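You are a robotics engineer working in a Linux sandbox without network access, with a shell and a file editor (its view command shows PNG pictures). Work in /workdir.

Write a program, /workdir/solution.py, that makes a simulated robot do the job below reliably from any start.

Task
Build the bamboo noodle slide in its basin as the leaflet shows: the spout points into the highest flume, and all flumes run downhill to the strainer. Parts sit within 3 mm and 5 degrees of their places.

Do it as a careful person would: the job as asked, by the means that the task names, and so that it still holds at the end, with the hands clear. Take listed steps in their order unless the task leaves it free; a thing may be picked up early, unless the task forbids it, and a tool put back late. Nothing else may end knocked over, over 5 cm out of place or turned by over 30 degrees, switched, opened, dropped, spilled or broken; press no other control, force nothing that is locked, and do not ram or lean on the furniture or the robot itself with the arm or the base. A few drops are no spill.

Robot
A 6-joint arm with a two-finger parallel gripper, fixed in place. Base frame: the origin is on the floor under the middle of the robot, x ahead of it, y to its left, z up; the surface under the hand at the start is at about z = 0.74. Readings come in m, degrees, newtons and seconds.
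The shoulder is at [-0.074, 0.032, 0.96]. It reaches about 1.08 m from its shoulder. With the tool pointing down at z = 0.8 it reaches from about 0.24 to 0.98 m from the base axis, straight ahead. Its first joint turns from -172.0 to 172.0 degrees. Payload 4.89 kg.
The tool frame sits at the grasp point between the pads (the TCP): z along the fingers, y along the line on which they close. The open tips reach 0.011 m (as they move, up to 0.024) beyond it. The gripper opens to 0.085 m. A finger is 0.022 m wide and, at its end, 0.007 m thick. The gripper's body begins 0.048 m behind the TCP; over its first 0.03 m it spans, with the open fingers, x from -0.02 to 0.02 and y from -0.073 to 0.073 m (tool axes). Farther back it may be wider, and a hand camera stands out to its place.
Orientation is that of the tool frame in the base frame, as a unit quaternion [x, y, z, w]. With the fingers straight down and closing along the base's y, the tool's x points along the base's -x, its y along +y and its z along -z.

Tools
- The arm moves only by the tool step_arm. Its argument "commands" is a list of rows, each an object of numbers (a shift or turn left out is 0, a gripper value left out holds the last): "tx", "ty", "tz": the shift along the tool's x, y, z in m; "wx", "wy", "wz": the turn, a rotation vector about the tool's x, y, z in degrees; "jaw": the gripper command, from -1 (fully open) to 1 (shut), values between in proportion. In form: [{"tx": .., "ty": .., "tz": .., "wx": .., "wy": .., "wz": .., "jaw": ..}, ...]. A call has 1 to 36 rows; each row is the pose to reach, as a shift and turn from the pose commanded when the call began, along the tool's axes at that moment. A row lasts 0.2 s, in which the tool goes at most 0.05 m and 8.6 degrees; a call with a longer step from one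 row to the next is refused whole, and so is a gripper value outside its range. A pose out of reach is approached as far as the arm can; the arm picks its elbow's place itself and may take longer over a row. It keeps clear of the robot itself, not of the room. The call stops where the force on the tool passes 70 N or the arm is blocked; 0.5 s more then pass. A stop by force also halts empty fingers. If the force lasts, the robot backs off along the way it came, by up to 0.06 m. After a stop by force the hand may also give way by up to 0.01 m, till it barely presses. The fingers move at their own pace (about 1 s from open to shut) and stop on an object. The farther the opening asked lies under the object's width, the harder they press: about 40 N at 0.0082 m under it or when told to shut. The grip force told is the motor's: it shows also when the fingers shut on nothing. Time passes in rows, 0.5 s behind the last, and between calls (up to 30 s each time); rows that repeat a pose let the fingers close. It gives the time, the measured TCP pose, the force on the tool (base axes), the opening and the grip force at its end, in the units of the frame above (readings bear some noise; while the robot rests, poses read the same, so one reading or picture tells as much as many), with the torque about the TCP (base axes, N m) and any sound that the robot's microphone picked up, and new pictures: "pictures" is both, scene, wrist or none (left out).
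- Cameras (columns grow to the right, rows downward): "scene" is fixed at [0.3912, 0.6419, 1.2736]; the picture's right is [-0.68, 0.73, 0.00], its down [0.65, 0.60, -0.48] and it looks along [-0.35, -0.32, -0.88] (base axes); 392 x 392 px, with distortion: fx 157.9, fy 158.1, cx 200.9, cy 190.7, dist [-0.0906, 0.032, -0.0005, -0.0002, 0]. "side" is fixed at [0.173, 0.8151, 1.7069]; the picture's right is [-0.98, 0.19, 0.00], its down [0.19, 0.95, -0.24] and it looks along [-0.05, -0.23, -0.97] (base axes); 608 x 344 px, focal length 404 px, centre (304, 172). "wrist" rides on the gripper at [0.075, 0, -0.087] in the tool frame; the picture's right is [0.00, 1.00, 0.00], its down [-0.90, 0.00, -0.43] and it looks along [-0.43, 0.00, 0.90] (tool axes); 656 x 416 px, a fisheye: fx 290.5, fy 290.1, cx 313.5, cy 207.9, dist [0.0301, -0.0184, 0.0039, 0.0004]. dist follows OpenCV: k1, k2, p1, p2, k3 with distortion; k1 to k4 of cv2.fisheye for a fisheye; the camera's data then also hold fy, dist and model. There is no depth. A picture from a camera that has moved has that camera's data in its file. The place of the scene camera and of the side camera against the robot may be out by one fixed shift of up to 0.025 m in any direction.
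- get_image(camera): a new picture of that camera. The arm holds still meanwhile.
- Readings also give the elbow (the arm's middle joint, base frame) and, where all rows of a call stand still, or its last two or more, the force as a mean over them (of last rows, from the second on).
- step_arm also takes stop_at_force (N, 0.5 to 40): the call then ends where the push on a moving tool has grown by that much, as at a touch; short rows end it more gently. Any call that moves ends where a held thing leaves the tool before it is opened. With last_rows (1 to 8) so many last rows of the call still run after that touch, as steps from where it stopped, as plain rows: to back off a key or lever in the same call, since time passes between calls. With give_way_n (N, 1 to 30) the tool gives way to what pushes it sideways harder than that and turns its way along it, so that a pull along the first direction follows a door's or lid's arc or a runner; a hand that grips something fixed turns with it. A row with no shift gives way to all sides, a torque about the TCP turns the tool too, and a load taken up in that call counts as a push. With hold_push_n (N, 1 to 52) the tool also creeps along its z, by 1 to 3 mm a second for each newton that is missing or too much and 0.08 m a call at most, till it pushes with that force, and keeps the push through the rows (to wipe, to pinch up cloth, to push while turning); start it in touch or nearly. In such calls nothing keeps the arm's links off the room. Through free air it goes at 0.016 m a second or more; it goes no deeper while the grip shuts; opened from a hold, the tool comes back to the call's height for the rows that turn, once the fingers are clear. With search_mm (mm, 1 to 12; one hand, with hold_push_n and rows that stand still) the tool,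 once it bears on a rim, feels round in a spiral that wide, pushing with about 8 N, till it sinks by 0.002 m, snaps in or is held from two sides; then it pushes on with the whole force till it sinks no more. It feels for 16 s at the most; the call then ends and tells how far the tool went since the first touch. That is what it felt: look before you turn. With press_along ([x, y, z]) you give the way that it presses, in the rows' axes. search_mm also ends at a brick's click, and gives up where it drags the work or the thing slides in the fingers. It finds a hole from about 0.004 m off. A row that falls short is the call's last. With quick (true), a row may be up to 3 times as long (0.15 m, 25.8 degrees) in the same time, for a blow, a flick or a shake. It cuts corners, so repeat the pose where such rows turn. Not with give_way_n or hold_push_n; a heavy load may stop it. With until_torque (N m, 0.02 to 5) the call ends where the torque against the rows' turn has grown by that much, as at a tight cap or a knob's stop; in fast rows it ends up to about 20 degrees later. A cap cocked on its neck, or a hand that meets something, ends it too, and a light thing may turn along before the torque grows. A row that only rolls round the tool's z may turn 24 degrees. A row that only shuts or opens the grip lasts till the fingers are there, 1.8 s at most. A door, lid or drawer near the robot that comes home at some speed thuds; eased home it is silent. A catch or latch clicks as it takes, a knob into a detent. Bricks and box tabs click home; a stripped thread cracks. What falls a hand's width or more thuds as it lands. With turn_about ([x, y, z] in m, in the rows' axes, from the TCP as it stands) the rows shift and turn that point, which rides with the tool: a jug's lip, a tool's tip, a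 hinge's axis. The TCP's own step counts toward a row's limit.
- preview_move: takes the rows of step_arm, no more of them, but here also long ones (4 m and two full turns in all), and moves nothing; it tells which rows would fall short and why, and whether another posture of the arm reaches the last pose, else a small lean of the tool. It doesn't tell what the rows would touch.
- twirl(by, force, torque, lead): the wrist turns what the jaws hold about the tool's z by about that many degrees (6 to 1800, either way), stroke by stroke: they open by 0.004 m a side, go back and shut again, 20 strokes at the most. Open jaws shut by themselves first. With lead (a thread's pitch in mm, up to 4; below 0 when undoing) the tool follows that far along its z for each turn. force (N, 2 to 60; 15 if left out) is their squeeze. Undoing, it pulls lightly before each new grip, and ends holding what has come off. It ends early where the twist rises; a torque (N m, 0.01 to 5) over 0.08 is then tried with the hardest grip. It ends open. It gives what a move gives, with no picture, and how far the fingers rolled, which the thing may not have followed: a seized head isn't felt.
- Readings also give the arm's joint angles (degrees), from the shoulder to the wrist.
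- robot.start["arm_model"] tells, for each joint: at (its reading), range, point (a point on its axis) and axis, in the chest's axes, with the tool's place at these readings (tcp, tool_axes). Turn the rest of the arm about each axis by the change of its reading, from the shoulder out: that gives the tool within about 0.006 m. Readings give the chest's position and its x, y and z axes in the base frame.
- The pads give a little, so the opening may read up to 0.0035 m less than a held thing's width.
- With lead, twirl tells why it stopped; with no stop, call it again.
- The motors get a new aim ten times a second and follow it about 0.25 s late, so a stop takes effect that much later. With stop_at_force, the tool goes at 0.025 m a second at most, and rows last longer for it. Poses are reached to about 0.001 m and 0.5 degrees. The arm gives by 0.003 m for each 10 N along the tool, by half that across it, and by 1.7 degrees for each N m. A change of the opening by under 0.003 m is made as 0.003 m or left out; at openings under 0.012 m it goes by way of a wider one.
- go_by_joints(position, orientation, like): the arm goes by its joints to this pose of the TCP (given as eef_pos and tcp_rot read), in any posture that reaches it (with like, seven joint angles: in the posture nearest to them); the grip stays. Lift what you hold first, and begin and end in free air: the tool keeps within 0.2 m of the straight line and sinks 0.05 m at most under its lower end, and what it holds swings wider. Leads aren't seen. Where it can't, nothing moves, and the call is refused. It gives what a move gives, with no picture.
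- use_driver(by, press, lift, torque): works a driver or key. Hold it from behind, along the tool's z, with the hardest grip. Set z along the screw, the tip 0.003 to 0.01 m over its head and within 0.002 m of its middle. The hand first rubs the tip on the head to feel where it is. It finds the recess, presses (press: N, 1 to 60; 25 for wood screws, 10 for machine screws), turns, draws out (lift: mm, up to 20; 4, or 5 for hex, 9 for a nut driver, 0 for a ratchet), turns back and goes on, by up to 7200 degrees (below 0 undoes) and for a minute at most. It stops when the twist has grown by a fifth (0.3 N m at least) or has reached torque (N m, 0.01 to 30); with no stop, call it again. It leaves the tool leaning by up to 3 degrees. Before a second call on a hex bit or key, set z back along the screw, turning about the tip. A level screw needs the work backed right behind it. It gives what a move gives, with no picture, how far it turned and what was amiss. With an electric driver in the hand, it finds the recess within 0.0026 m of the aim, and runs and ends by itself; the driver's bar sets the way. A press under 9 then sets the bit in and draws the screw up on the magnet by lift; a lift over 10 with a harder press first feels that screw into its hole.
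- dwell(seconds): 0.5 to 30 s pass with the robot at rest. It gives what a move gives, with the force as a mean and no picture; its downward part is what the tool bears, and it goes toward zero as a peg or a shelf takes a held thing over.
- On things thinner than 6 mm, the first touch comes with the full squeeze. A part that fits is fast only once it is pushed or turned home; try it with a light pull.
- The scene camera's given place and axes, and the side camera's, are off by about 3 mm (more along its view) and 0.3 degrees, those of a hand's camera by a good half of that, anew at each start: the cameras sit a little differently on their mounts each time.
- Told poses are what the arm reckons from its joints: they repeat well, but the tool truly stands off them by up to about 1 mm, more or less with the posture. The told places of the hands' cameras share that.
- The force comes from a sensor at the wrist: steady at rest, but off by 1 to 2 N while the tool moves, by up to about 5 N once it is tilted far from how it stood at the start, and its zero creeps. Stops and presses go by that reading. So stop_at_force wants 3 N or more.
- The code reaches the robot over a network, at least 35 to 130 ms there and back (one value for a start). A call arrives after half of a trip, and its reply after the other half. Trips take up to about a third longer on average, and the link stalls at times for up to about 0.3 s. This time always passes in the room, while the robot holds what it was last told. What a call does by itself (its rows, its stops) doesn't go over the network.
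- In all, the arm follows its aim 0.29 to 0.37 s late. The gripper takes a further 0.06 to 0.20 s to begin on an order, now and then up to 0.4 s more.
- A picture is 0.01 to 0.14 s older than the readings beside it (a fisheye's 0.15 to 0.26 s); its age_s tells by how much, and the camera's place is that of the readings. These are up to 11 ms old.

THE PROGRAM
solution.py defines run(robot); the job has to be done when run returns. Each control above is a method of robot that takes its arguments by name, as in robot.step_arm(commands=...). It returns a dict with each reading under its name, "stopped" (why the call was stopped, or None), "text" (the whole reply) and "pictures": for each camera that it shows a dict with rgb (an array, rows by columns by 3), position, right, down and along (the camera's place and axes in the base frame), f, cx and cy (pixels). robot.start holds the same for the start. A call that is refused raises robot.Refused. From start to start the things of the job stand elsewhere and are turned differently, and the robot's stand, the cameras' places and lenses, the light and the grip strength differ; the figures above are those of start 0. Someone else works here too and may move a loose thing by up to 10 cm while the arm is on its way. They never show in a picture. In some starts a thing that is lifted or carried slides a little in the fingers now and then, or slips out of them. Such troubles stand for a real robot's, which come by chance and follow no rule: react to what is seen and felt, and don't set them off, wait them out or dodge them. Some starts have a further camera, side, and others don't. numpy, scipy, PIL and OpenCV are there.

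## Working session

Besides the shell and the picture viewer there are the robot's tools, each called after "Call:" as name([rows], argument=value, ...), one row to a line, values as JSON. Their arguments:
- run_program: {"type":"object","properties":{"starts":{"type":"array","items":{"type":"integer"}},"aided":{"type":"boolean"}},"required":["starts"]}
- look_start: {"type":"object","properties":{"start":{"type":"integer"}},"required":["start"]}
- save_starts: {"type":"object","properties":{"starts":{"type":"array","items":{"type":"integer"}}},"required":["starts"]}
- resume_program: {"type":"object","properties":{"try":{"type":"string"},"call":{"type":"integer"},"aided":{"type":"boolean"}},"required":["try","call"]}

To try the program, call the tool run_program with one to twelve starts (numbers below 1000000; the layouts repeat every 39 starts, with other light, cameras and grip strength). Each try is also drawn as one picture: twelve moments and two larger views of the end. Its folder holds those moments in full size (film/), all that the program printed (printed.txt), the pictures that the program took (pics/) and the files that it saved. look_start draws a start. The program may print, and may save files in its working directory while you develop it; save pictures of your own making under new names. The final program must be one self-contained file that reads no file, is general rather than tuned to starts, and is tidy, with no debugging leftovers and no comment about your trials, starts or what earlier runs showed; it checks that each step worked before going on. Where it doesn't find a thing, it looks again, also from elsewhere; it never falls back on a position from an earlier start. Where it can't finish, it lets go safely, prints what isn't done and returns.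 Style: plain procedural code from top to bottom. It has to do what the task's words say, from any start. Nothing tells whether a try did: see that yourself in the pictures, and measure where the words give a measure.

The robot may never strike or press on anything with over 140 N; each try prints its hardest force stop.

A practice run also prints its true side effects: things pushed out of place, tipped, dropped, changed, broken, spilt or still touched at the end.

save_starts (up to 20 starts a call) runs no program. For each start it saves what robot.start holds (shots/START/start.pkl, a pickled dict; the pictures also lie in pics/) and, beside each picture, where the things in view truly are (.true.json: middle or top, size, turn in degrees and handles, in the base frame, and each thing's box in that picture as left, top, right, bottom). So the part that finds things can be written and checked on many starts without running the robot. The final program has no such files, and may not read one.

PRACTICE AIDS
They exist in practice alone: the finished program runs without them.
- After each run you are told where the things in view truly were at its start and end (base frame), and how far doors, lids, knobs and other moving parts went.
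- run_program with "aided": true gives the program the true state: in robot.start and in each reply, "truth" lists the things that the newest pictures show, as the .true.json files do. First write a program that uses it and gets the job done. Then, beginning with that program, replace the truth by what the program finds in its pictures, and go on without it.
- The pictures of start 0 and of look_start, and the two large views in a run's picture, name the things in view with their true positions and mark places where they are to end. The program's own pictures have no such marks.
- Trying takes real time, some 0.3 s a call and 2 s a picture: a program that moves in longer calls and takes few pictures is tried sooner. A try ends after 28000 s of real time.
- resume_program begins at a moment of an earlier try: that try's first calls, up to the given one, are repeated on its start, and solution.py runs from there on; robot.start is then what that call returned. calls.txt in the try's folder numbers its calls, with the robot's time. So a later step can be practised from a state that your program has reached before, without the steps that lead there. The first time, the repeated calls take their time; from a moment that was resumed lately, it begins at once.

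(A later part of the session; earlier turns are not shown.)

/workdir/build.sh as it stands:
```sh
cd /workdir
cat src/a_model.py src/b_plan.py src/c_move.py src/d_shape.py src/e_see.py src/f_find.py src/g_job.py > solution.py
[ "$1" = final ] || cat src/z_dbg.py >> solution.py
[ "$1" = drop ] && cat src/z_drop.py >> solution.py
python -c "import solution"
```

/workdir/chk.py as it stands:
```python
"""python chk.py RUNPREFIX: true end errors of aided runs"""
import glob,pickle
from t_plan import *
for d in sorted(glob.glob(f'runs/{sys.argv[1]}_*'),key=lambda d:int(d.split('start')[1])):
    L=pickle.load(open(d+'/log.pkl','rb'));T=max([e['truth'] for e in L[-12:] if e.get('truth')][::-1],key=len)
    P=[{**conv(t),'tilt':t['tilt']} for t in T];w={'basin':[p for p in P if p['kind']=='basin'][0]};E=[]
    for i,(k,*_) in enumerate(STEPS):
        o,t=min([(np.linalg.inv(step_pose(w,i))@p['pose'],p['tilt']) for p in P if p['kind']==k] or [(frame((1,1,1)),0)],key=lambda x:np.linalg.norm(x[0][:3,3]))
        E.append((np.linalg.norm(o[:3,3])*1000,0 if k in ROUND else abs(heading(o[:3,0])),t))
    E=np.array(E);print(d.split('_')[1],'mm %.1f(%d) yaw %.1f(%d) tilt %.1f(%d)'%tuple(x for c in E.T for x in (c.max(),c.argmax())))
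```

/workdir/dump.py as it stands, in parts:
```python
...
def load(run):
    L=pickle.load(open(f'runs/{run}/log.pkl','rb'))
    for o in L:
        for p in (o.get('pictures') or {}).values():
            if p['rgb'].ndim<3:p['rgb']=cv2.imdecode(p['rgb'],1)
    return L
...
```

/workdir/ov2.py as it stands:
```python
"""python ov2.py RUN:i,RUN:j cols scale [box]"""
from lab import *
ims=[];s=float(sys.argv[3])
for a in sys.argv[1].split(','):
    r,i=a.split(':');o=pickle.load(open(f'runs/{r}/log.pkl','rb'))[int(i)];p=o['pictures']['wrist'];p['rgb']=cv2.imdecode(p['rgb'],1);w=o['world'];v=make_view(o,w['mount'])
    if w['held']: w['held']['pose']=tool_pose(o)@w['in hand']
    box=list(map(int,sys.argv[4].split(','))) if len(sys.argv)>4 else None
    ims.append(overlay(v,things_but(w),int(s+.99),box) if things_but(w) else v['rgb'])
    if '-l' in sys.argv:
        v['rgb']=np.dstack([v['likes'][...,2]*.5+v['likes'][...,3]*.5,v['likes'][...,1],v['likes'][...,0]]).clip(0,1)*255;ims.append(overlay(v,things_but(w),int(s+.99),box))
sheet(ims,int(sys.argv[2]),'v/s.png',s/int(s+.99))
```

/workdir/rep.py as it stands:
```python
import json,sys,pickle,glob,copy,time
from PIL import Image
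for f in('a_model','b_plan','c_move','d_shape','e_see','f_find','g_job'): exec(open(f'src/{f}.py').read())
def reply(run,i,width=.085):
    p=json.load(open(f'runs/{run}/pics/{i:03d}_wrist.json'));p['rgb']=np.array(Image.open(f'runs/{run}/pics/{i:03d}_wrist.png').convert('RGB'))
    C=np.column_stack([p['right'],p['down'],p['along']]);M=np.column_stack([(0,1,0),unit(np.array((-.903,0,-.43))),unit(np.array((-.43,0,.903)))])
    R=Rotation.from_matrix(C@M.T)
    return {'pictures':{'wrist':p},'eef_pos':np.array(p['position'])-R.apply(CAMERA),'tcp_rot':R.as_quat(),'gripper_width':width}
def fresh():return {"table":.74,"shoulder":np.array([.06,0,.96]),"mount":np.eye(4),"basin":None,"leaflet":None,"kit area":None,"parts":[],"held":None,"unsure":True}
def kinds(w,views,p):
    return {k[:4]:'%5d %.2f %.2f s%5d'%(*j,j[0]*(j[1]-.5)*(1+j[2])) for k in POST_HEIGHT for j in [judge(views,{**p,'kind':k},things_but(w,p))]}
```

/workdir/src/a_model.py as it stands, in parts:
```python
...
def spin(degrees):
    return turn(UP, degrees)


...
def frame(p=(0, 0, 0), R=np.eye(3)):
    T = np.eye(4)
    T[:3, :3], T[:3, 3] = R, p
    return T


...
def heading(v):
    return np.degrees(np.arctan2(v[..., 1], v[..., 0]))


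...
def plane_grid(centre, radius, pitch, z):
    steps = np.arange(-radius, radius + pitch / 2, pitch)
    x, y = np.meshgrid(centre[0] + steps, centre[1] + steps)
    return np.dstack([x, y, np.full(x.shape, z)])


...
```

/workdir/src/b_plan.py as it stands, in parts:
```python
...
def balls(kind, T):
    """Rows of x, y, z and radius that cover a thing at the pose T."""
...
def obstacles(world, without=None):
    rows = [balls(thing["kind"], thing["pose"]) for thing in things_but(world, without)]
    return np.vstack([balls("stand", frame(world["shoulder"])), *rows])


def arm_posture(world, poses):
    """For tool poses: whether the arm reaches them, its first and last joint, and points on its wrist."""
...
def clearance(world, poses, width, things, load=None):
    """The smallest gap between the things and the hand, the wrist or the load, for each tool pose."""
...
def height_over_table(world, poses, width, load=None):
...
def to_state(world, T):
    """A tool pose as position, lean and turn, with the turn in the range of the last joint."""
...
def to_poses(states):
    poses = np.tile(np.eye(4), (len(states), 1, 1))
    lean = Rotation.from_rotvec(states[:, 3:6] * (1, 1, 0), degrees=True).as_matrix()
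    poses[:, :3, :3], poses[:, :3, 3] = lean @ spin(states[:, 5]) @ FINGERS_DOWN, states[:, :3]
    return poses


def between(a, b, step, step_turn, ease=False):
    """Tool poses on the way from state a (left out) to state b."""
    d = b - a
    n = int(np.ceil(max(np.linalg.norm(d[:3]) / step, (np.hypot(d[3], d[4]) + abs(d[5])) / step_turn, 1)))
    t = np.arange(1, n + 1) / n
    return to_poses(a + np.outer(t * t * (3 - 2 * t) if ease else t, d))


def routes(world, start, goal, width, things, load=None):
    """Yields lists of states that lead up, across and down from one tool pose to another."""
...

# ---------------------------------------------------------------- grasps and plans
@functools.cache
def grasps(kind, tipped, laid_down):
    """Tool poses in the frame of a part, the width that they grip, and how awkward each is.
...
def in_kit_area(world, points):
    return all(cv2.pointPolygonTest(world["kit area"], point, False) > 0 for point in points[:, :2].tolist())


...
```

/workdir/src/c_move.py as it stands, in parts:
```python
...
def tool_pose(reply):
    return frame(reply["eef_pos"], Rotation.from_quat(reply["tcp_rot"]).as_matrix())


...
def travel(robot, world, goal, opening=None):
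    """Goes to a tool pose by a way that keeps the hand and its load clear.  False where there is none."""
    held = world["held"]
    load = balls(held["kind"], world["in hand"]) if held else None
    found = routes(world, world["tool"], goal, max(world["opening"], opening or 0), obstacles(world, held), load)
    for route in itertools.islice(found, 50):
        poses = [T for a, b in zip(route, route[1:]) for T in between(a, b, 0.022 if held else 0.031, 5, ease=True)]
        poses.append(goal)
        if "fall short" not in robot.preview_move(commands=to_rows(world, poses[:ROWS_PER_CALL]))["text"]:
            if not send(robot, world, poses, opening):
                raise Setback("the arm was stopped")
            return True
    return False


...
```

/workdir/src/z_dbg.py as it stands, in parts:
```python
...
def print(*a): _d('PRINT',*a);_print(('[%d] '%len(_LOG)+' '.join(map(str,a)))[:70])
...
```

```bash
cd /workdir && cat > t_m.py <<'E'
import pickle,glob,numpy as np
for d in sorted(glob.glob('runs/02[024]_*/log.pkl')):
    L=pickle.load(open(d,'rb'));last={};out=[];prev=None
    for i,o in enumerate(L):
        for t in o.get('truth') or []:
            c=np.array(t['centre']);n=t['name']
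            if n in last and np.linalg.norm(c-last[n][0])>0.012 and abs(c[2]-last[n][0][2])<0.002 and abs(t['tilt'])<5:
                tags=[x['tag'] for x in L[last[n][1]:i+1]]
                if not any('carry' in x for x in tags) or np.linalg.norm(c[:2]-np.array(o['eef_pos'][:2]))>0.03:
                    out.append('%s@%d-%d %dmm d%dmm %s'%(n,last[n][1],i,1000*np.linalg.norm(c-last[n][0]),1000*np.linalg.norm(last[n][0][:2]-np.array(o['eef_pos'][:2])),o['tag'][5:16]))
            last[n]=(c,i)
    if out:print(d[5:-8],out[:3])
E
python t_m.py
```

```text
020_start38 ['short bamboo post@0-0 278mm d152mm ', 'medium bamboo post@0-0 75mm d282mm ', 'bamboo flume@0-0 305mm d305mm ']
020_start40 ['short bamboo post@0-0 199mm d395mm ', 'medium bamboo post@0-0 270mm d151mm ', 'bamboo flume@0-0 316mm d422mm ']
020_start43 ['short bamboo post@0-0 257mm d212mm ', 'medium bamboo post@0-0 198mm d182mm ', 'bamboo flume@0-0 287mm d192mm ']
020_start46 ['short bamboo post@0-0 77mm d90mm ', 'medium bamboo post@0-0 60mm d86mm ', 'bamboo flume@0-0 249mm d143mm ']
020_start49 ['short bamboo post@0-0 223mm d191mm ', 'medium bamboo post@0-0 83mm d256mm ', 'bamboo flume@0-0 259mm d128mm ']
020_start52 ['short bamboo post@0-0 281mm d340mm ', 'medium bamboo post@0-0 198mm d95mm ', 'bamboo flume@0-0 260mm d153mm ']
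020_start55 ['short bamboo post@0-0 135mm d69mm ', 'medium bamboo post@0-0 272mm d133mm ', 'bamboo flume@0-0 263mm d305mm ']
020_start58 ['short bamboo post@0-0 76mm d356mm ', 'medium bamboo post@0-0 400mm d507mm ', 'bamboo flume@0-0 300mm d434mm ']
020_start61 ['short bamboo post@0-0 163mm d292mm ', 'medium bamboo post@0-0 345mm d517mm ', 'bamboo flume@0-0 284mm d80mm ']
020_start64 ['short bamboo post@0-0 72mm d61mm ', 'medium bamboo post@0-0 52mm d229mm ', 'bamboo flume@0-0 273mm d343mm ']
020_start67 ['short bamboo post@0-0 127mm d76mm ', 'medium bamboo post@0-0 273mm d188mm ', 'bamboo flume@0-0 264mm d288mm ']
020_start70 ['short bamboo post@0-0 295mm d513mm ', 'medium bamboo post@0-0 61mm d263mm ', 'bamboo flume@0-0 293mm d250mm ']
022_start101 ['short bamboo post@0-0 136mm d165mm ', 'medium bamboo post@0-0 150mm d217mm ', 'bamboo flume@0-0 243mm d216mm ']
022_start104 ['short bamboo post@0-0 158mm d216mm ', 'medium bamboo post@0-0 160mm d187mm ', 'bamboo flume@0-0 293mm d133mm ']
022_start78 ['short bamboo post@0-0 82mm d115mm ', 'medium bamboo post@0-0 61mm d246mm ', 'bamboo flume@0-0 302mm d51mm ']
022_start81 ['short bamboo post@0-0 86mm d113mm ', 'medium bamboo post@0-0 302mm d62mm ', 'bamboo flume@0-0 268mm d156mm ']
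022_start83 ['short bamboo post@0-0 75mm d342mm ', 'medium bamboo post@0-0 168mm d373mm ', 'bamboo flume@0-0 243mm d410mm ']
022_start84 ['short bamboo post@0-0 220mm d544mm ', 'medium bamboo post@0-0 241mm d654mm ', 'bamboo flume@0-0 233mm d296mm ']
022_start87 ['short bamboo post@0-0 295mm d356mm ', 'medium bamboo post@0-0 161mm d91mm ', 'bamboo flume@0-0 284mm d154mm ']
022_start89 ['short bamboo post@0-0 98mm d188mm ', 'medium bamboo post@0-0 153mm d193mm ', 'bamboo flume@0-0 236mm d294mm ']
022_start92 ['short bamboo post@0-0 116mm d348mm ', 'medium bamboo post@0-0 55mm d189mm ', 'bamboo flume@0-0 353mm d318mm ']
022_start93 ['short bamboo post@0-0 131mm d223mm ', 'medium bamboo post@0-0 110mm d176mm ', 'bamboo flume@0-0 246mm d181mm ']
022_start95 ['short bamboo post@0-0 179mm d280mm ', 'medium bamboo post@0-0 524mm d122mm ', 'bamboo flume@0-0 266mm d318mm ']
022_start98 ['short bamboo post@0-0 361mm d556mm ', 'medium bamboo post@0-0 149mm d341mm ', 'bamboo flume@0-0 306mm d165mm ']
024_start119 ['short bamboo post@0-0 122mm d337mm ', 'medium bamboo post@0-0 85mm d95mm ', 'bamboo flume@0-0 247mm d374mm ']
024_start123 ['short bamboo post@0-0 220mm d199mm ', 'medium bamboo post@0-0 241mm d76mm ', 'bamboo flume@0-0 233mm d515mm ']
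024_start125 ['short bamboo post@0-0 60mm d75mm ', 'medium bamboo post@0-0 121mm d287mm ', 'bamboo flume@0-0 201mm d135mm ']
024_start129 ['short bamboo post@0-0 61mm d320mm ', 'medium bamboo post@0-0 280mm d481mm ', 'bamboo flume@0-0 334mm d210mm ']
024_start132 ['short bamboo post@0-0 131mm d186mm ', 'medium bamboo post@0-0 110mm d228mm ', 'bamboo flume@0-0 246mm d297mm ']
024_start135 ['short bamboo post@0-0 155mm d80mm ', 'medium bamboo post@0-0 82mm d204mm ', 'bamboo flume@0-0 261mm d61mm ']
024_start138 ['short bamboo post@0-0 58mm d196mm ', 'medium bamboo post@0-0 63mm d203mm ', 'bamboo flume@0-0 212mm d76mm ']
024_start141 ['short bamboo post@0-0 97mm d252mm ', 'medium bamboo post@0-0 167mm d185mm ', 'bamboo flume@0-0 256mm d440mm ']
024_start144 ['short bamboo post@0-0 242mm d496mm ', 'medium bamboo post@0-0 164mm d420mm ', 'bamboo flume@0-0 270mm d246mm ']
024_start146 ['short bamboo post@0-0 114mm d377mm ', 'medium bamboo post@0-0 219mm d531mm ', 'bamboo flume@0-0 236mm d276mm ']
024_start149 ['short bamboo post@0-0 282mm d288mm ', 'medium bamboo post@0-0 372mm d307mm ', 'bamboo flume@0-0 316mm d88mm ']
024_start152 ['short bamboo post@0-0 265mm d238mm ', 'medium bamboo post@0-0 197mm d279mm ', 'bamboo flume@0-0 281mm d29mm ']
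```

```bash
cd /workdir && cat > t_m.py <<'E'
import pickle,glob,numpy as np
for d in sorted(glob.glob('runs/02[024]_*/log.pkl')):
    L=pickle.load(open(d,'rb'));seen={};out=[];N={'short':2,'mediu':2,'tall ':2}
    for i,o in enumerate(L):
        for t in o.get('truth') or []:
            c=np.array(t['centre']);n=t['name'];S=seen.setdefault(n,[])
            if t['foot_top_z'][0]>0.743 or abs(t['tilt'])>5:continue
            if not any(np.linalg.norm(c-s)<0.008 for s in S):
                if i>0 and len(S)>=(3 if 'flume' in n else N.get(n[:5],1)):
                    old=min(S,key=lambda s:np.linalg.norm(s-c));e=np.array(o['eef_pos'])
                    out.append('%s@%d %dmm, hand %dmm %s'%(n[:14],i,1000*np.linalg.norm(c-old),1000*np.linalg.norm((old-e)[:2]),o['tag'][5:16]))
                S.append(c)
    if out:print(d[5:-8],out[:2])
E
python t_m.py
```

```text
020_start43 ['bamboo riser@145 47mm, hand 104mm l<look_from', 'spout cup@274 29mm, hand 16mm l<carry<tra']
022_start101 ['bamboo riser@214 68mm, hand 68mm down<seat<t']
022_start104 ['short bamboo p@45 61mm, hand 1mm l<take<tran', 'short bamboo p@46 34mm, hand 61mm take<transf']
022_start78 ['bamboo flume@170 53mm, hand 1mm l<take<tran']
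022_start93 ['bamboo flume@137 70mm, hand 0mm l<take<tran']
024_start119 ['tall bamboo po@76 477mm, hand 479mm down<seat<t']
024_start123 ['medium bamboo @181 54mm, hand 75mm down<seat<t']
024_start125 ['bamboo flume@80 56mm, hand 0mm l<take<tran', 'bamboo flume@81 9mm, hand 56mm take<transf']
024_start138 ['spout cup@237 57mm, hand 15mm l<take<tran', 'spout cup@238 25mm, hand 69mm take<transf']
024_start146 ['tall bamboo po@74 27mm, hand 25mm down<seat<t']
024_start152 ['bamboo riser@75 235mm, hand 235mm down<seat<t']
```

```bash
cd /workdir && python - <<'E'
s=open('src/b_plan.py').read()
s=s.replace('''

# ---------------------------------------------------------------- grasps and plans''','''

def low_routes(world, start, goal, width, things, load):
    """Routes for a load, direct or round by a point over the table.  Those that keep it lowest come first."""
    def burden(route):
        places = np.array(route)[:, :3]
        return np.linalg.norm(np.diff(places, axis=0), axis=1) @ ((places[1:, 2] + places[:-1, 2]) / 2 - level)

    a, b = to_state(world, start), to_state(world, goal)
    level = min(a[2], b[2]) - 0.06
    found = list(itertools.islice(routes(world, start, goal, width, things, load), 1))
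    cells = plane_grid((a + b) / 2, 0.24, 0.04, a[2] + 0.025).reshape(-1, 3)
    for cell in sorted(cells, key=lambda cell: burden([a[:3], cell, b[:3]])):
        if found and burden([a[:3], cell, b[:3]]) > 0.9 * min(map(burden, found)):
            break
        gone, left = np.linalg.norm(cell - a[:3]), np.linalg.norm(cell - b[:3])
        via = to_poses(np.r_[cell, (left * a[3:] + gone * b[3:]) / (gone + left)][None])
        if (in_kit_area(world, cell[None]) and arm_posture(world, via)[0].all()
                and clearance(world, via, width, things, load).min() > 0.02):
            there = next(routes(world, start, via[0], width, things, load), None)
            onward = there and next(routes(world, via[0], goal, width, things, load), None)
            if onward:
                found.append(there + onward[1:])
    return sorted(found, key=burden)


# ---------------------------------------------------------------- grasps and plans''')
open('src/b_plan.py','w').write(s)
E
cat > t_low.py <<'E'
from rep import *
import sys
for d in sys.argv[1:]:
    L=pickle.load(open(f'runs/{d}/log.pkl','rb'));out=[]
    for i,o in enumerate(L):
        if o['tag'].startswith('glide<rise<take'):
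            j=next((j for j in range(i,len(L)) if 'pictures' in L[j]),None)
            if j is None or 'carry' not in L[j]['tag']:continue
            w=copy.deepcopy(L[j]['world']);h=w['held'];start=tool_pose(o);goal=tool_pose(L[j])
            load=balls(h['kind'],w['in hand']);th=obstacles(w,h);t=time.time()
            R=low_routes(w,start,goal,w['grip'],th,load);t=time.time()-t
            D=next(routes(w,start,goal,w['grip'],th,load),None)
            def st(r):
                P=np.concatenate([between(a,b,.022,5,True) for a,b in zip(r,r[1:])]);H=height_over_table(w,P,w['grip'],load)*100
                return '%d/%d/%d'%(H.max(),H.mean(),len(P))
            out.append('%s %s>%s %.0fs'%(h['kind'][:2],st(D) if D else None,st(R[0]) if R else None,t))
    print(d,' | '.join(out))
E
python t_low.py 022_start95 022_start78 024_start119 024_start125 020_start43 020_start64
```

```text
022_start95 st 8/7/18>7/6/17 0s | sh 4/4/10>4/4/10 0s | sh 7/6/17>6/5/18 0s | fl 6/5/39>6/5/39 0s | me 11/9/20>11/6/21 1s | me 18/13/26>6/5/25 0s | fl 11/8/39>11/8/39 0s | ta 15/11/23>15/9/23 1s | ta 18/12/43>18/12/43 0s | fl 9/8/26>4/3/20 0s | fl 15/12/50>15/9/48 0s | ri 19/15/31>18/13/29 2s | sp 20/14/20>20/9/24 1s
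022_start78 st 4/3/9>4/3/9 0s | sh 6/5/10>5/4/9 0s | sh 7/6/19>5/4/14 0s | fl 6/5/37>6/5/37 0s | me 9/7/14>9/7/14 1s | me 4/4/11>5/3/11 0s | fl 11/7/38>11/7/38 0s | fl 11/7/37>11/7/37 0s | ta 15/11/20>15/11/20 1s | ta 13/10/26>9/6/33 1s | fl 15/13/25>15/9/26 0s | ri 19/15/35>18/12/33 1s | sp 20/14/18>20/13/18 0s
024_start119 st 7/6/17>7/5/18 0s | sh 5/4/9>5/4/9 0s | ta 7/6/28>6/5/28 1s | sh 9/8/18>9/8/18 0s | fl 6/6/22>6/5/22 0s | me 17/12/26>10/8/27 1s | me 4/4/8>4/4/8 0s | fl 11/9/23>11/8/21 0s | ta 14/10/21>14/10/21 1s | ta 6/6/21>5/3/21 0s | fl 15/13/26>15/8/25 0s | ri 18/14/29>18/13/28 1s | sp 21/13/16>21/11/19 0s
024_start125 st 7/6/17>7/6/18 0s | sh 5/4/11>4/3/10 0s | sh 4/4/16>4/3/15 0s | fl 6/4/7>6/4/7 0s | me 10/8/15>10/8/16 1s | me 20/14/25>20/14/25 1s | fl 11/7/15>11/7/15 0s | ta 15/11/23>14/9/21 1s | ta 19/14/29>13/9/30 1s | fl 15/13/26>15/8/22 0s | ri 18/14/27>18/13/28 2s | sp 20/15/33>20/11/35 0s
020_start43 st 4/3/11>4/3/11 0s | sh 5/4/10>5/4/10 0s | sh 4/4/16>5/4/15 0s | fl 6/6/22>6/5/22 0s | me 10/9/26>9/6/26 1s | me 14/11/33>14/11/33 0s | fl 11/9/23>11/8/21 0s | ta 14/10/21>14/10/22 2s | ta 19/15/34>18/13/37 4s | fl 15/13/24>15/9/23 0s | ri 18/14/30>9/6/34 3s | sp 20/14/26>20/12/28 0s
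020_start64 st 5/5/12>5/5/12 0s | sh 5/4/9>5/4/9 0s | sh 9/8/19>5/4/19 0s | fl 6/6/20>6/6/20 0s | me 11/9/19>11/7/18 1s | me 12/9/21>9/7/22 0s | fl 11/9/24>11/9/23 0s | ta 15/11/22>15/9/22 1s | ta 14/11/25>14/11/25 1s | fl 15/13/27>15/7/22 0s | ri 18/14/33>18/12/33 2s | sp 21/13/18>21/13/19 0s
```

```bash
cd /workdir && python - <<'E'
s=open('src/c_move.py').read()
old=s[s.index('    held = world["held"]\n    load'):s.index('    for route in itertools.islice(found, 50)')]
new='''    held = world["held"]
    load = balls(held["kind"], world["in hand"]) if held else None
    trip = (world, world["tool"], goal, max(world["opening"], opening or 0), obstacles(world, held), load)
    found = itertools.chain(low_routes(*trip) if held else [], routes(*trip))
'''
s=s.replace(old,new)
open('src/c_move.py','w').write(s)
E
sh build.sh; python -c "import ast;ast.parse(open('solution.py').read())"
```

```text
(no output)
```

Call:
run_program(starts=[1008,1011,6,22,101,123], aided=true)

```text
start 1008: the program ran to its end; ended at 633 s after 329 calls; force stops 0; side effects: none; picture: runs/028_start1008/film.png
truly, at the start (base frame, m): somen slide basin middle [0.196, 0.634, 0.75], turned -94.0 degrees; short bamboo post middle [0.296, 0.424, 0.759], turned 122.0 degrees; short bamboo post middle [0.031, 0.392, 0.759], turned -163.0 degrees; bamboo flume middle [0.024, 0.581, 0.765], turned 103.0 degrees; medium bamboo post middle [0.395, 0.399, 0.78], turned 147.0 degrees; medium bamboo post middle [0.115, 0.373, 0.78], turned 90.0 degrees; bamboo flume middle [0.237, 0.817, 0.765], turned 8.0 degrees; tall bamboo post middle [0.121, 0.426, 0.801], turned -101.0 degrees; tall bamboo post middle [0.065, 0.449, 0.801], turned -70.0 degrees; bamboo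 flume middle [0.188, 0.92, 0.765], turned 4.0 degrees; bamboo riser middle [0.239, 0.419, 0.829], turned -127.0 degrees; spout cup middle [-0.004, 0.81, 0.763], turned -58.0 degrees; noodle strainer middle [0.008, 0.913, 0.757], turned -105.0 degrees; slide leaflet middle [0.429, 0.655, 0.873], turned -90.0 degrees
truly, at the end (base frame, m): somen slide basin middle [0.196, 0.634, 0.75], turned -94.0 degrees; short bamboo post middle [0.128, 0.64, 0.767], turned 163.0 degrees; short bamboo post middle [0.123, 0.561, 0.767], turned -166.0 degrees; bamboo flume middle [0.204, 0.546, 0.843], turned 176.0 degrees; medium bamboo post middle [0.244, 0.543, 0.788], turned 174.0 degrees; medium bamboo post middle [0.164, 0.548, 0.788], turned 161.0 degrees; bamboo flume middle [0.125, 0.601, 0.801], turned 87.0 degrees; tall bamboo post middle [0.259, 0.664, 0.809], turned -107.0 degrees; tall bamboo post middle [0.254, 0.585, 0.809], turned -92.0 degrees; bamboo flume middle [0.257, 0.624, 0.885], turned -94.0 degrees; bamboo riser middle [0.264, 0.725, 0.837], turned -117.0 degrees; spout cup middle [0.263, 0.71, 0.939], turned -94.0 degrees; noodle strainer middle [0.138, 0.697, 0.765], turned -122.0 degrees; slide leaflet middle [0.429, 0.655, 0.873], turned -90.0 degrees
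[104] Setback: the fingers did not get round the medium post.

start 1011: the program ran to its end; ended at 636 s after 328 calls; force stops 0; side effects: none; picture: runs/028_start1011/film.png
truly, at the start (base frame, m): somen slide basin middle [0.227, 0.562, 0.75], turned -86.0 degrees; short bamboo post middle [0.064, 0.346, 0.759], turned 136.0 degrees; short bamboo post middle [0.008, 0.363, 0.759], turned -140.0 degrees; bamboo flume middle [0.05, 0.582, 0.765], turned -77.0 degrees; medium bamboo post middle [0.066, 0.446, 0.78], turned 97.0 degrees; medium bamboo post middle [0.163, 0.351, 0.78], turned -172.0 degrees; bamboo flume middle [0.221, 0.742, 0.765], turned -2.0 degrees; tall bamboo post middle [0.216, 0.35, 0.801], turned -80.0 degrees; tall bamboo post middle [0.284, 0.295, 0.801], turned -123.0 degrees; bamboo flume middle [0.258, 0.813, 0.765], turned -8.0 degrees; bamboo riser middle [0.388, 0.282, 0.829], turned -127.0 degrees; spout cup middle [0.051, 0.741, 0.763], turned 128.0 degrees; noodle strainer middle [0.117, 0.833, 0.757], turned -111.0 degrees
truly, at the end (base frame, m): somen slide basin middle [0.227, 0.562, 0.75], turned -86.0 degrees; short bamboo post middle [0.158, 0.559, 0.767], turned 137.0 degrees; short bamboo post middle [0.163, 0.479, 0.767], turned -152.0 degrees; bamboo flume middle [0.245, 0.475, 0.843], turned -176.0 degrees; medium bamboo post middle [0.206, 0.472, 0.788], turned 86.0 degrees; medium bamboo post middle [0.286, 0.478, 0.788], turned -170.0 degrees; bamboo flume middle [0.161, 0.52, 0.801], turned 94.0 degrees; tall bamboo post middle [0.291, 0.519, 0.809], turned -89.0 degrees; tall bamboo post middle [0.286, 0.6, 0.809], turned -101.0 degrees; bamboo flume middle [0.288,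 0.56, 0.885], turned -86.0 degrees; bamboo riser middle [0.282, 0.661, 0.837], turned -78.0 degrees; spout cup middle [0.284, 0.646, 0.939], turned -85.0 degrees; noodle strainer middle [0.16, 0.616, 0.765], turned -121.0 degrees; slide leaflet middle [0.472, 0.545, 0.873], turned -94.0 degrees
[51] Setback: the short post is gone from its place.

start 6: the program ran to its end; ended at 648 s after 324 calls; force stops 0; side effects: none; picture: runs/028_start6/film.png
truly, at the start (base frame, m): somen slide basin middle [0.246, 0.546, 0.75], turned -90.0 degrees; short bamboo post middle [0.326, 0.376, 0.759], turned 56.0 degrees; short bamboo post middle [0.118, 0.303, 0.759], turned 100.0 degrees; bamboo flume middle [0.069, 0.56, 0.765], turned -88.0 degrees; medium bamboo post middle [0.421, 0.292, 0.78], turned -71.0 degrees; medium bamboo post middle [0.187, 0.35, 0.78], turned 93.0 degrees; bamboo flume middle [0.222, 0.736, 0.765], turned -7.0 degrees; tall bamboo post middle [0.137, 0.373, 0.801], turned -83.0 degrees; tall bamboo post middle [0.306, 0.324, 0.801], turned -92.0 degrees; bamboo flume middle [0.277, 0.812, 0.765], turned 3.0 degrees; bamboo riser middle [0.274, 0.381, 0.829], turned -103.0 degrees; spout cup middle [0.03, 0.713, 0.763], turned 83.0 degrees; noodle strainer middle [0.148, 0.821, 0.757], turned -179.0 degrees
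truly, at the end (base frame, m): somen slide basin middle [0.246, 0.546, 0.75], turned -90.0 degrees; short bamboo post middle [0.177, 0.548, 0.767], turned 82.0 degrees; short bamboo post middle [0.177, 0.468, 0.767], turned 98.0 degrees; bamboo flume middle [0.178, 0.509, 0.801], turned 90.0 degrees; medium bamboo post middle [0.299, 0.457, 0.788], turned -39.0 degrees; medium bamboo post middle [0.219, 0.458, 0.788], turned 107.0 degrees; bamboo flume middle [0.259, 0.458, 0.843], turned 180.0 degrees; tall bamboo post middle [0.307, 0.499, 0.809], turned -127.0 degrees; tall bamboo post middle [0.307, 0.579, 0.809], turned -67.0 degrees; bamboo flume middle [0.307, 0.539, 0.885], turned -90.0 degrees; bamboo riser middle [0.308, 0.64, 0.837], turned -102.0 degrees; spout cup middle [0.308, 0.625, 0.939], turned -90.0 degrees; noodle strainer middle [0.184, 0.605, 0.765], turned -171.0 degrees; slide leaflet middle [0.482, 0.536, 0.873], turned -91.0 degrees

start 22: the program ran to its end; ended at 569 s after 302 calls; force stops 0; side effects: none; picture: runs/028_start22/film.png
truly, at the start (base frame, m): somen slide basin middle [0.238, 0.533, 0.75], turned -81.0 degrees; short bamboo post middle [0.077, 0.264, 0.759], turned -99.0 degrees; short bamboo post middle [0.033, 0.421, 0.759], turned -130.0 degrees; bamboo flume middle [0.058, 0.541, 0.765], turned -101.0 degrees; medium bamboo post middle [0.436, 0.298, 0.78], turned 116.0 degrees; medium bamboo post middle [0.093, 0.341, 0.78], turned 9.0 degrees; bamboo flume middle [0.272, 0.728, 0.765], turned -8.0 degrees; tall bamboo post middle [0.24, 0.358, 0.801], turned -109.0 degrees; tall bamboo post middle [0.161, 0.311, 0.801], turned -111.0 degrees; bamboo flume middle [0.255,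 0.804, 0.765], turned -3.0 degrees; bamboo riser middle [0.331, 0.338, 0.829], turned -61.0 degrees; spout cup middle [0.056, 0.731, 0.763], turned -54.0 degrees; noodle strainer middle [0.109, 0.828, 0.757], turned -63.0 degrees
truly, at the end (base frame, m): somen slide basin middle [0.238, 0.534, 0.75], turned -81.0 degrees; short bamboo post middle [0.17, 0.525, 0.767], turned -61.0 degrees; short bamboo post middle [0.182, 0.446, 0.767], turned -166.0 degrees; bamboo flume middle [0.264, 0.449, 0.843], turned -171.0 degrees; medium bamboo post middle [0.305, 0.455, 0.788], turned 141.0 degrees; medium bamboo post middle [0.225, 0.442, 0.788], turned 3.0 degrees; bamboo flume middle [0.175, 0.486, 0.801], turned 99.0 degrees; tall bamboo post middle [0.306, 0.498, 0.809], turned -114.0 degrees; tall bamboo post middle [0.294, 0.577, 0.809], turned -106.0 degrees; bamboo flume middle [0.3, 0.536, 0.885], turned -81.0 degrees; bamboo riser middle [0.284, 0.636, 0.837], turned -38.0 degrees; spout cup middle [0.286, 0.622, 0.939], turned -81.0 degrees; noodle strainer middle [0.167, 0.583, 0.765], turned -83.0 degrees; slide leaflet middle [0.482, 0.557, 0.873], turned -89.0 degrees

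start 101: the program ran to its end; ended at 608 s after 302 calls; force stops 0; side effects: none; picture: runs/028_start101/film.png
truly, at the start (base frame, m): somen slide basin middle [0.226, 0.611, 0.75], turned -90.0 degrees; short bamboo post middle [0.134, 0.36, 0.759], turned 23.0 degrees; short bamboo post middle [0.071, 0.481, 0.759], turned 41.0 degrees; bamboo flume middle [0.057, 0.642, 0.765], turned -98.0 degrees; medium bamboo post middle [0.401, 0.38, 0.78], turned -173.0 degrees; medium bamboo post middle [0.252, 0.361, 0.78], turned -101.0 degrees; bamboo flume middle [0.242, 0.801, 0.765], turned -3.0 degrees; tall bamboo post middle [0.336, 0.446, 0.801], turned -61.0 degrees; tall bamboo post middle [0.182, 0.415, 0.801], turned -59.0 degrees; bamboo flume middle [0.233, 0.869, 0.765], turned -2.0 degrees; bamboo riser middle [0.28, 0.443, 0.829], turned -116.0 degrees; spout cup middle [0.036, 0.78, 0.763], turned 172.0 degrees; noodle strainer middle [0.077, 0.854, 0.757], turned 89.0 degrees; slide leaflet middle [0.475, 0.663, 0.873], turned -90.0 degrees
truly, at the end (base frame, m): somen slide basin middle [0.226, 0.611, 0.75], turned -90.0 degrees; short bamboo post middle [0.157, 0.614, 0.767], turned 22.0 degrees; short bamboo post middle [0.157, 0.534, 0.767], turned 25.0 degrees; bamboo flume middle [0.157, 0.575, 0.801], turned 90.0 degrees; medium bamboo post middle [0.199, 0.524, 0.788], turned -129.0 degrees; medium bamboo post middle [0.279, 0.523, 0.788], turned -87.0 degrees; bamboo flume middle [0.238, 0.523, 0.843], turned 180.0 degrees; tall bamboo post middle [0.288, 0.644, 0.809], turned -49.0 degrees; tall bamboo post middle [0.287, 0.564, 0.809], turned -74.0 degrees; bamboo flume middle [0.287, 0.604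, 0.885], turned -90.0 degrees; bamboo riser middle [0.288, 0.706, 0.837], turned -105.0 degrees; spout cup middle [0.288, 0.691, 0.939], turned -91.0 degrees; noodle strainer middle [0.164, 0.671, 0.765], turned 74.0 degrees; slide leaflet middle [0.475, 0.663, 0.873], turned -90.0 degrees

start 123: the program ran to its end; ended at 589 s after 307 calls; force stops 0; side effects: none; picture: runs/028_start123/film.png
truly, at the start (base frame, m): somen slide basin middle [0.246, 0.546, 0.75], turned -90.0 degrees; short bamboo post middle [0.326, 0.376, 0.759], turned 56.0 degrees; short bamboo post middle [0.118, 0.303, 0.759], turned 100.0 degrees; bamboo flume middle [0.069, 0.56, 0.765], turned -88.0 degrees; medium bamboo post middle [0.421, 0.292, 0.78], turned -71.0 degrees; medium bamboo post middle [0.187, 0.35, 0.78], turned 93.0 degrees; bamboo flume middle [0.222, 0.736, 0.765], turned -7.0 degrees; tall bamboo post middle [0.137, 0.373, 0.801], turned -83.0 degrees; tall bamboo post middle [0.306, 0.324, 0.801], turned -92.0 degrees; bamboo flume middle [0.277, 0.812, 0.765], turned 3.0 degrees; bamboo riser middle [0.274, 0.381, 0.829], turned -103.0 degrees; spout cup middle [0.03, 0.713, 0.763], turned 83.0 degrees; noodle strainer middle [0.148, 0.821, 0.757], turned -179.0 degrees; slide leaflet middle [0.482, 0.536, 0.873], turned -91.0 degrees
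truly, at the end (base frame, m): somen slide basin middle [0.246, 0.546, 0.75], turned -90.0 degrees; short bamboo post middle [0.178, 0.548, 0.767], turned 84.0 degrees; short bamboo post middle [0.177, 0.468, 0.767], turned 99.0 degrees; bamboo flume middle [0.177, 0.508, 0.801], turned 89.0 degrees; medium bamboo post middle [0.299, 0.457, 0.788], turned -40.0 degrees; medium bamboo post middle [0.219, 0.458, 0.788], turned 108.0 degrees; bamboo flume middle [0.259, 0.458, 0.843], turned 179.0 degrees; tall bamboo post middle [0.308, 0.499, 0.809], turned -99.0 degrees; tall bamboo post middle [0.307, 0.579, 0.809], turned -64.0 degrees; bamboo flume middle [0.308, 0.539, 0.885], turned -91.0 degrees; bamboo riser middle [0.309, 0.64, 0.837], turned -89.0 degrees; spout cup middle [0.309, 0.625, 0.939], turned -90.0 degrees; noodle strainer middle [0.184, 0.606, 0.765], turned -172.0 degrees; slide leaflet middle [0.482, 0.536, 0.873], turned -91.0 degrees
```

```bash
cd /workdir && for d in runs/*_start{2,6,22,43,95,101,123}; do echo "$(basename $d): $(grep -c . $d/calls.txt) $(grep -E 'slipped|gone' $d/printed.txt | head -2 | cut -c1-60 | tr '\n' ' ')"; done; sed -n '/^ *98 /,/^10[5] /p' runs/028_start1008/dbg.txt | sed -E 's/ F \[[^]]*\]//' | cut -c1-190; python chk.py 028 2>&1 | tail -8 | cut -c1-200
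```

```text
011_start2: 199 
012_start2: 274 
014_start2: 287 [147] Setback: the medium post slipped out of the fingers. 
014_start6: 414 [255] Setback: the tall post slipped out of the fingers. 
015_start6: 371 
028_start6: 324 
014_start22: 279 [151] Setback: the tall post slipped out of the fingers. 
028_start22: 302 
020_start43: 315 [125] Setback: the medium post slipped out of the fingers. [145] Setback: the riser slipped out of the fingers. 
022_start95: 328 [186] Setback: the tall post slipped out of the fingers. 
022_start101: 270 [190] Setback: the tall post slipped out of the fingers. 
023_start101: 326 
028_start101: 302 
024_start123: 194 [118] Setback: the medium post slipped out of the fingers. 
025_start123: 450 
026_start123: 428 
028_start123: 307 
 98 235.0 look<transfer [0.1248, 0.5998, 0.8799] w 0.0521  
      slide 36838 0.99 0.80 [-0.8, 0.2, -0.2] err [-1.4, 0.7, -0.0] 0.4 tilt 0/0.0 
      slide 36825 0.99 0.80 [-0.0, 0.0, -0.0] err [-1.3, 0.8, -0.0] 0.4 tilt 0/0.0 
      refit flume True 17627 0.97 0.92 d [0.9, 0.3, 0.4, 0.1, 0.0, -0.1] err [-1.0, 0.1, 0.4] -0.5 tilt 0/0.1
STEP 4 medium post merit 21.0 lean 0 0
 99 240.7 travel<take<transfer [0.3937, 0.3981, 0.865] w 0.042  
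100 241.7 look<take<transfer [0.3937, 0.3981, 0.865] w 0.042  
      refit medium post True 2984 0.90 0.93 d [-0.1, -0.3, 0.0, -0.0, -0.0, -0.0] err [-1.2, -0.5, -0.0]  tilt 0/0.0
101 242.9 glide<take<transfer [0.3938, 0.3981, 0.8645] w 0.042  
102 247.6 feel_down<take<transfer [0.3936, 0.398, 0.812] w 0.042 ['stopped in row 19: the force on the tool changed by as much as was ask'] stopped in row 19: the force on the tool changed b
103 249.3 glide<take<transfer [0.394, 0.3988, 0.8646] w 0.042  
PRINT Setback: the fingers did not get round the medium post.
104 254.2 travel<look_from<survey [0.2254, 0.462, 1.0691] w 0.0853  
105 255.3 travel<look_from<survey [0.2243, 0.4631, 1.07] w 0.0853  
start6 mm 1.5(11) yaw 0.0(6) tilt 0.0(0)
start22 mm 1.8(3) yaw 0.0(6) tilt 0.0(0)
start101 mm 2.2(3) yaw 1.0(11) tilt 0.0(0)
start123 mm 1.8(11) yaw 1.0(6) tilt 0.0(0)
start1008 mm 1.4(7) yaw 1.0(3) tilt 0.0(0)
start1011 mm 2.1(6) yaw 1.0(11) tilt 0.0(0)
```

```bash
cd /workdir && sed -n '/^101 /,/^103 /p' runs/028_start1008/dbg.txt | cut -c1-110; grep -A7 -m2 'STEP 4' runs/028_start1008/dbg.txt | tail -8 | cut -c1-130; python ov2.py 028_start1008:100 1 1
```

```text
101 242.9 glide<take<transfer [0.3938, 0.3981, 0.8645] F [0.8, -0.5, 0.3] w 0.042  
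102 247.6 feel_down<take<transfer [0.3936, 0.398, 0.812] F [0.2, 0.1, 0.4] w 0.042 ['stopped in row 19: the fo
103 249.3 glide<take<transfer [0.394, 0.3988, 0.8646] F [0.5, -0.5, -0.8] w 0.042  
STEP 4 medium post merit 21.0 lean 0 0
115 283.1 travel<take<transfer [0.1206, 0.4195, 0.9921] F [0.1, 0.2, 0.4] w 0.0416  
116 285.7 travel<take<transfer [0.1152, 0.3739, 0.864] F [0.8, -0.3, 0.7] w 0.0416  
117 286.6 look<take<transfer [0.1152, 0.3739, 0.8642] F [0.9, -0.2, 0.6] w 0.0416  
      refit medium post True 1934 0.84 0.78 d [0.1, -0.5, -0.0, 0.0, -0.0, 0.0] err [-0.0, -0.1, -0.0]  tilt 0/0.0
118 288.7 glide<take<transfer [0.1152, 0.3729, 0.8641] F [0.9, 0.0, 0.1] w 0.0416  
119 293.2 feel_down<take<transfer [0.1156, 0.3732, 0.8097] F [0.0, 0.0, 0.6] w 0.0416  
120 294.2 look<take<transfer [0.1156, 0.3732, 0.8097] F [-0.1, -0.3, 0.5] w 0.0416  
```

View /workdir/v/s.png

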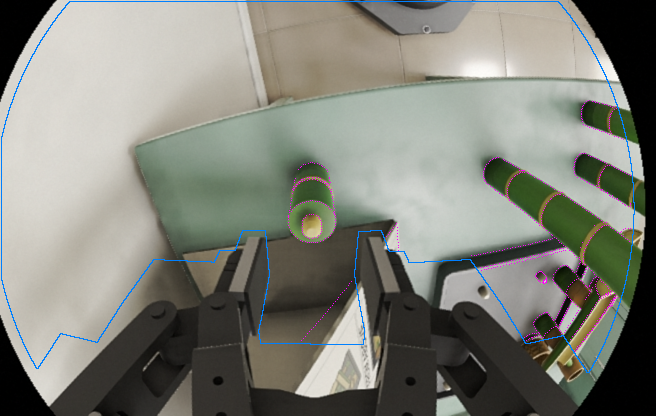

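```bash
cd /workdir && cat > t_l.py <<'E'
from rep import *
for d in sorted(glob.glob('runs/02[048]_*/log.pkl')):
    L=pickle.load(open(d,'rb'));w=[o['world'] for o in L if 'world' in o][-1]
    t=[t for o in L for t in o.get('truth') or [] if 'leaflet' in t['name']][0]
    R=spin(t['yaw']);p=np.array(t['centre']);p[2]=.74;T=frame(p-R[:,1]*.0965,R)
    if w['leaflet'] is None:print(d[9:-8],None);continue
    e=np.linalg.inv(T)@w['leaflet']['pose'];print(d[14:-8],(e[:2,3]*1000).round().astype(int),round(heading(e[:3,0]),1),end='; ')
L=pickle.load(open('runs/028_start1008/log.pkl','rb'));print();print(L[102]['text'][:900]);print(t)
E
python t_l.py
```

```text
38 [-5  0] -0.6; 40 [5 0] 0.9; 43 [ 2 -1] 0.2; 46 [ 2 -1] 0.1; 49 [-7 -1] -0.2; 52 [3 0] -1.3; 55 [-7  0] -0.7; 58 [3 0] -1.1; 61 [ 4 -1] -0.4; 64 [-6  1] -0.2; 67 [0 2] -0.7; 70 [-4  1] -0.7; 119 [-5  0] -0.4; 123 [0 1] -0.2; 125 [-6 -1] -0.7; 129 [-3 -1] 0.4; 132 [-2 -1] -0.3; 135 [ 6 -2] 0.1; 138 [0 0] -0.3; 141 [-4 -1] -0.7; 144 [-5  0] -0.5; 146 [-3  1] -0.1; 149 [-9  1] -0.8; 152 [5 0] -0.4; 1008 [-5 -1] 0.1; 101 [-4 -1] -0.7; 1011 [3 0] 0.3; 123 [2 1] -0.2; 22 [4 2] -1.4; 6 [ 1 -1] 0.4; 
time_s: 247.6
eef_pos: [0.3936, 0.398, 0.812]
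tcp_rot: [-0.639, 0.769, -0.001, 0.0]
ft_force: [0.2, 0.1, 0.4]
ft_torque: [-0.03, 0.02, 0.02]
gripper_width: 0.042
grip_force: 0.1
joint angles: [35.2, 21.1, 0.0, 119.4, 140.5, 90.2, -44.3]
elbow: [0.1811, 0.094, 1.3561]
joints allow a turn about the tool's z of: [220.0, -130.0]
chest position: [0.0, 0.0001, 0.9599]
chest axes: [[1.0, 0.0, 0.0], [0.0, 1.0, 0.0], [0.0, 0.0, 1.0]]
stopped in row 19: the force on the tool changed by as much as was asked; the commanded pose now lies on the row's line, as far along as the tool got
{'name': 'slide leaflet', 'centre': [0.482, 0.536, 0.873], 'size': [0.42, 0.193, 0.265], 'yaw': -91.0, 'tilt': 0, 'foot_top_z': [0.74, 1.005]}
```

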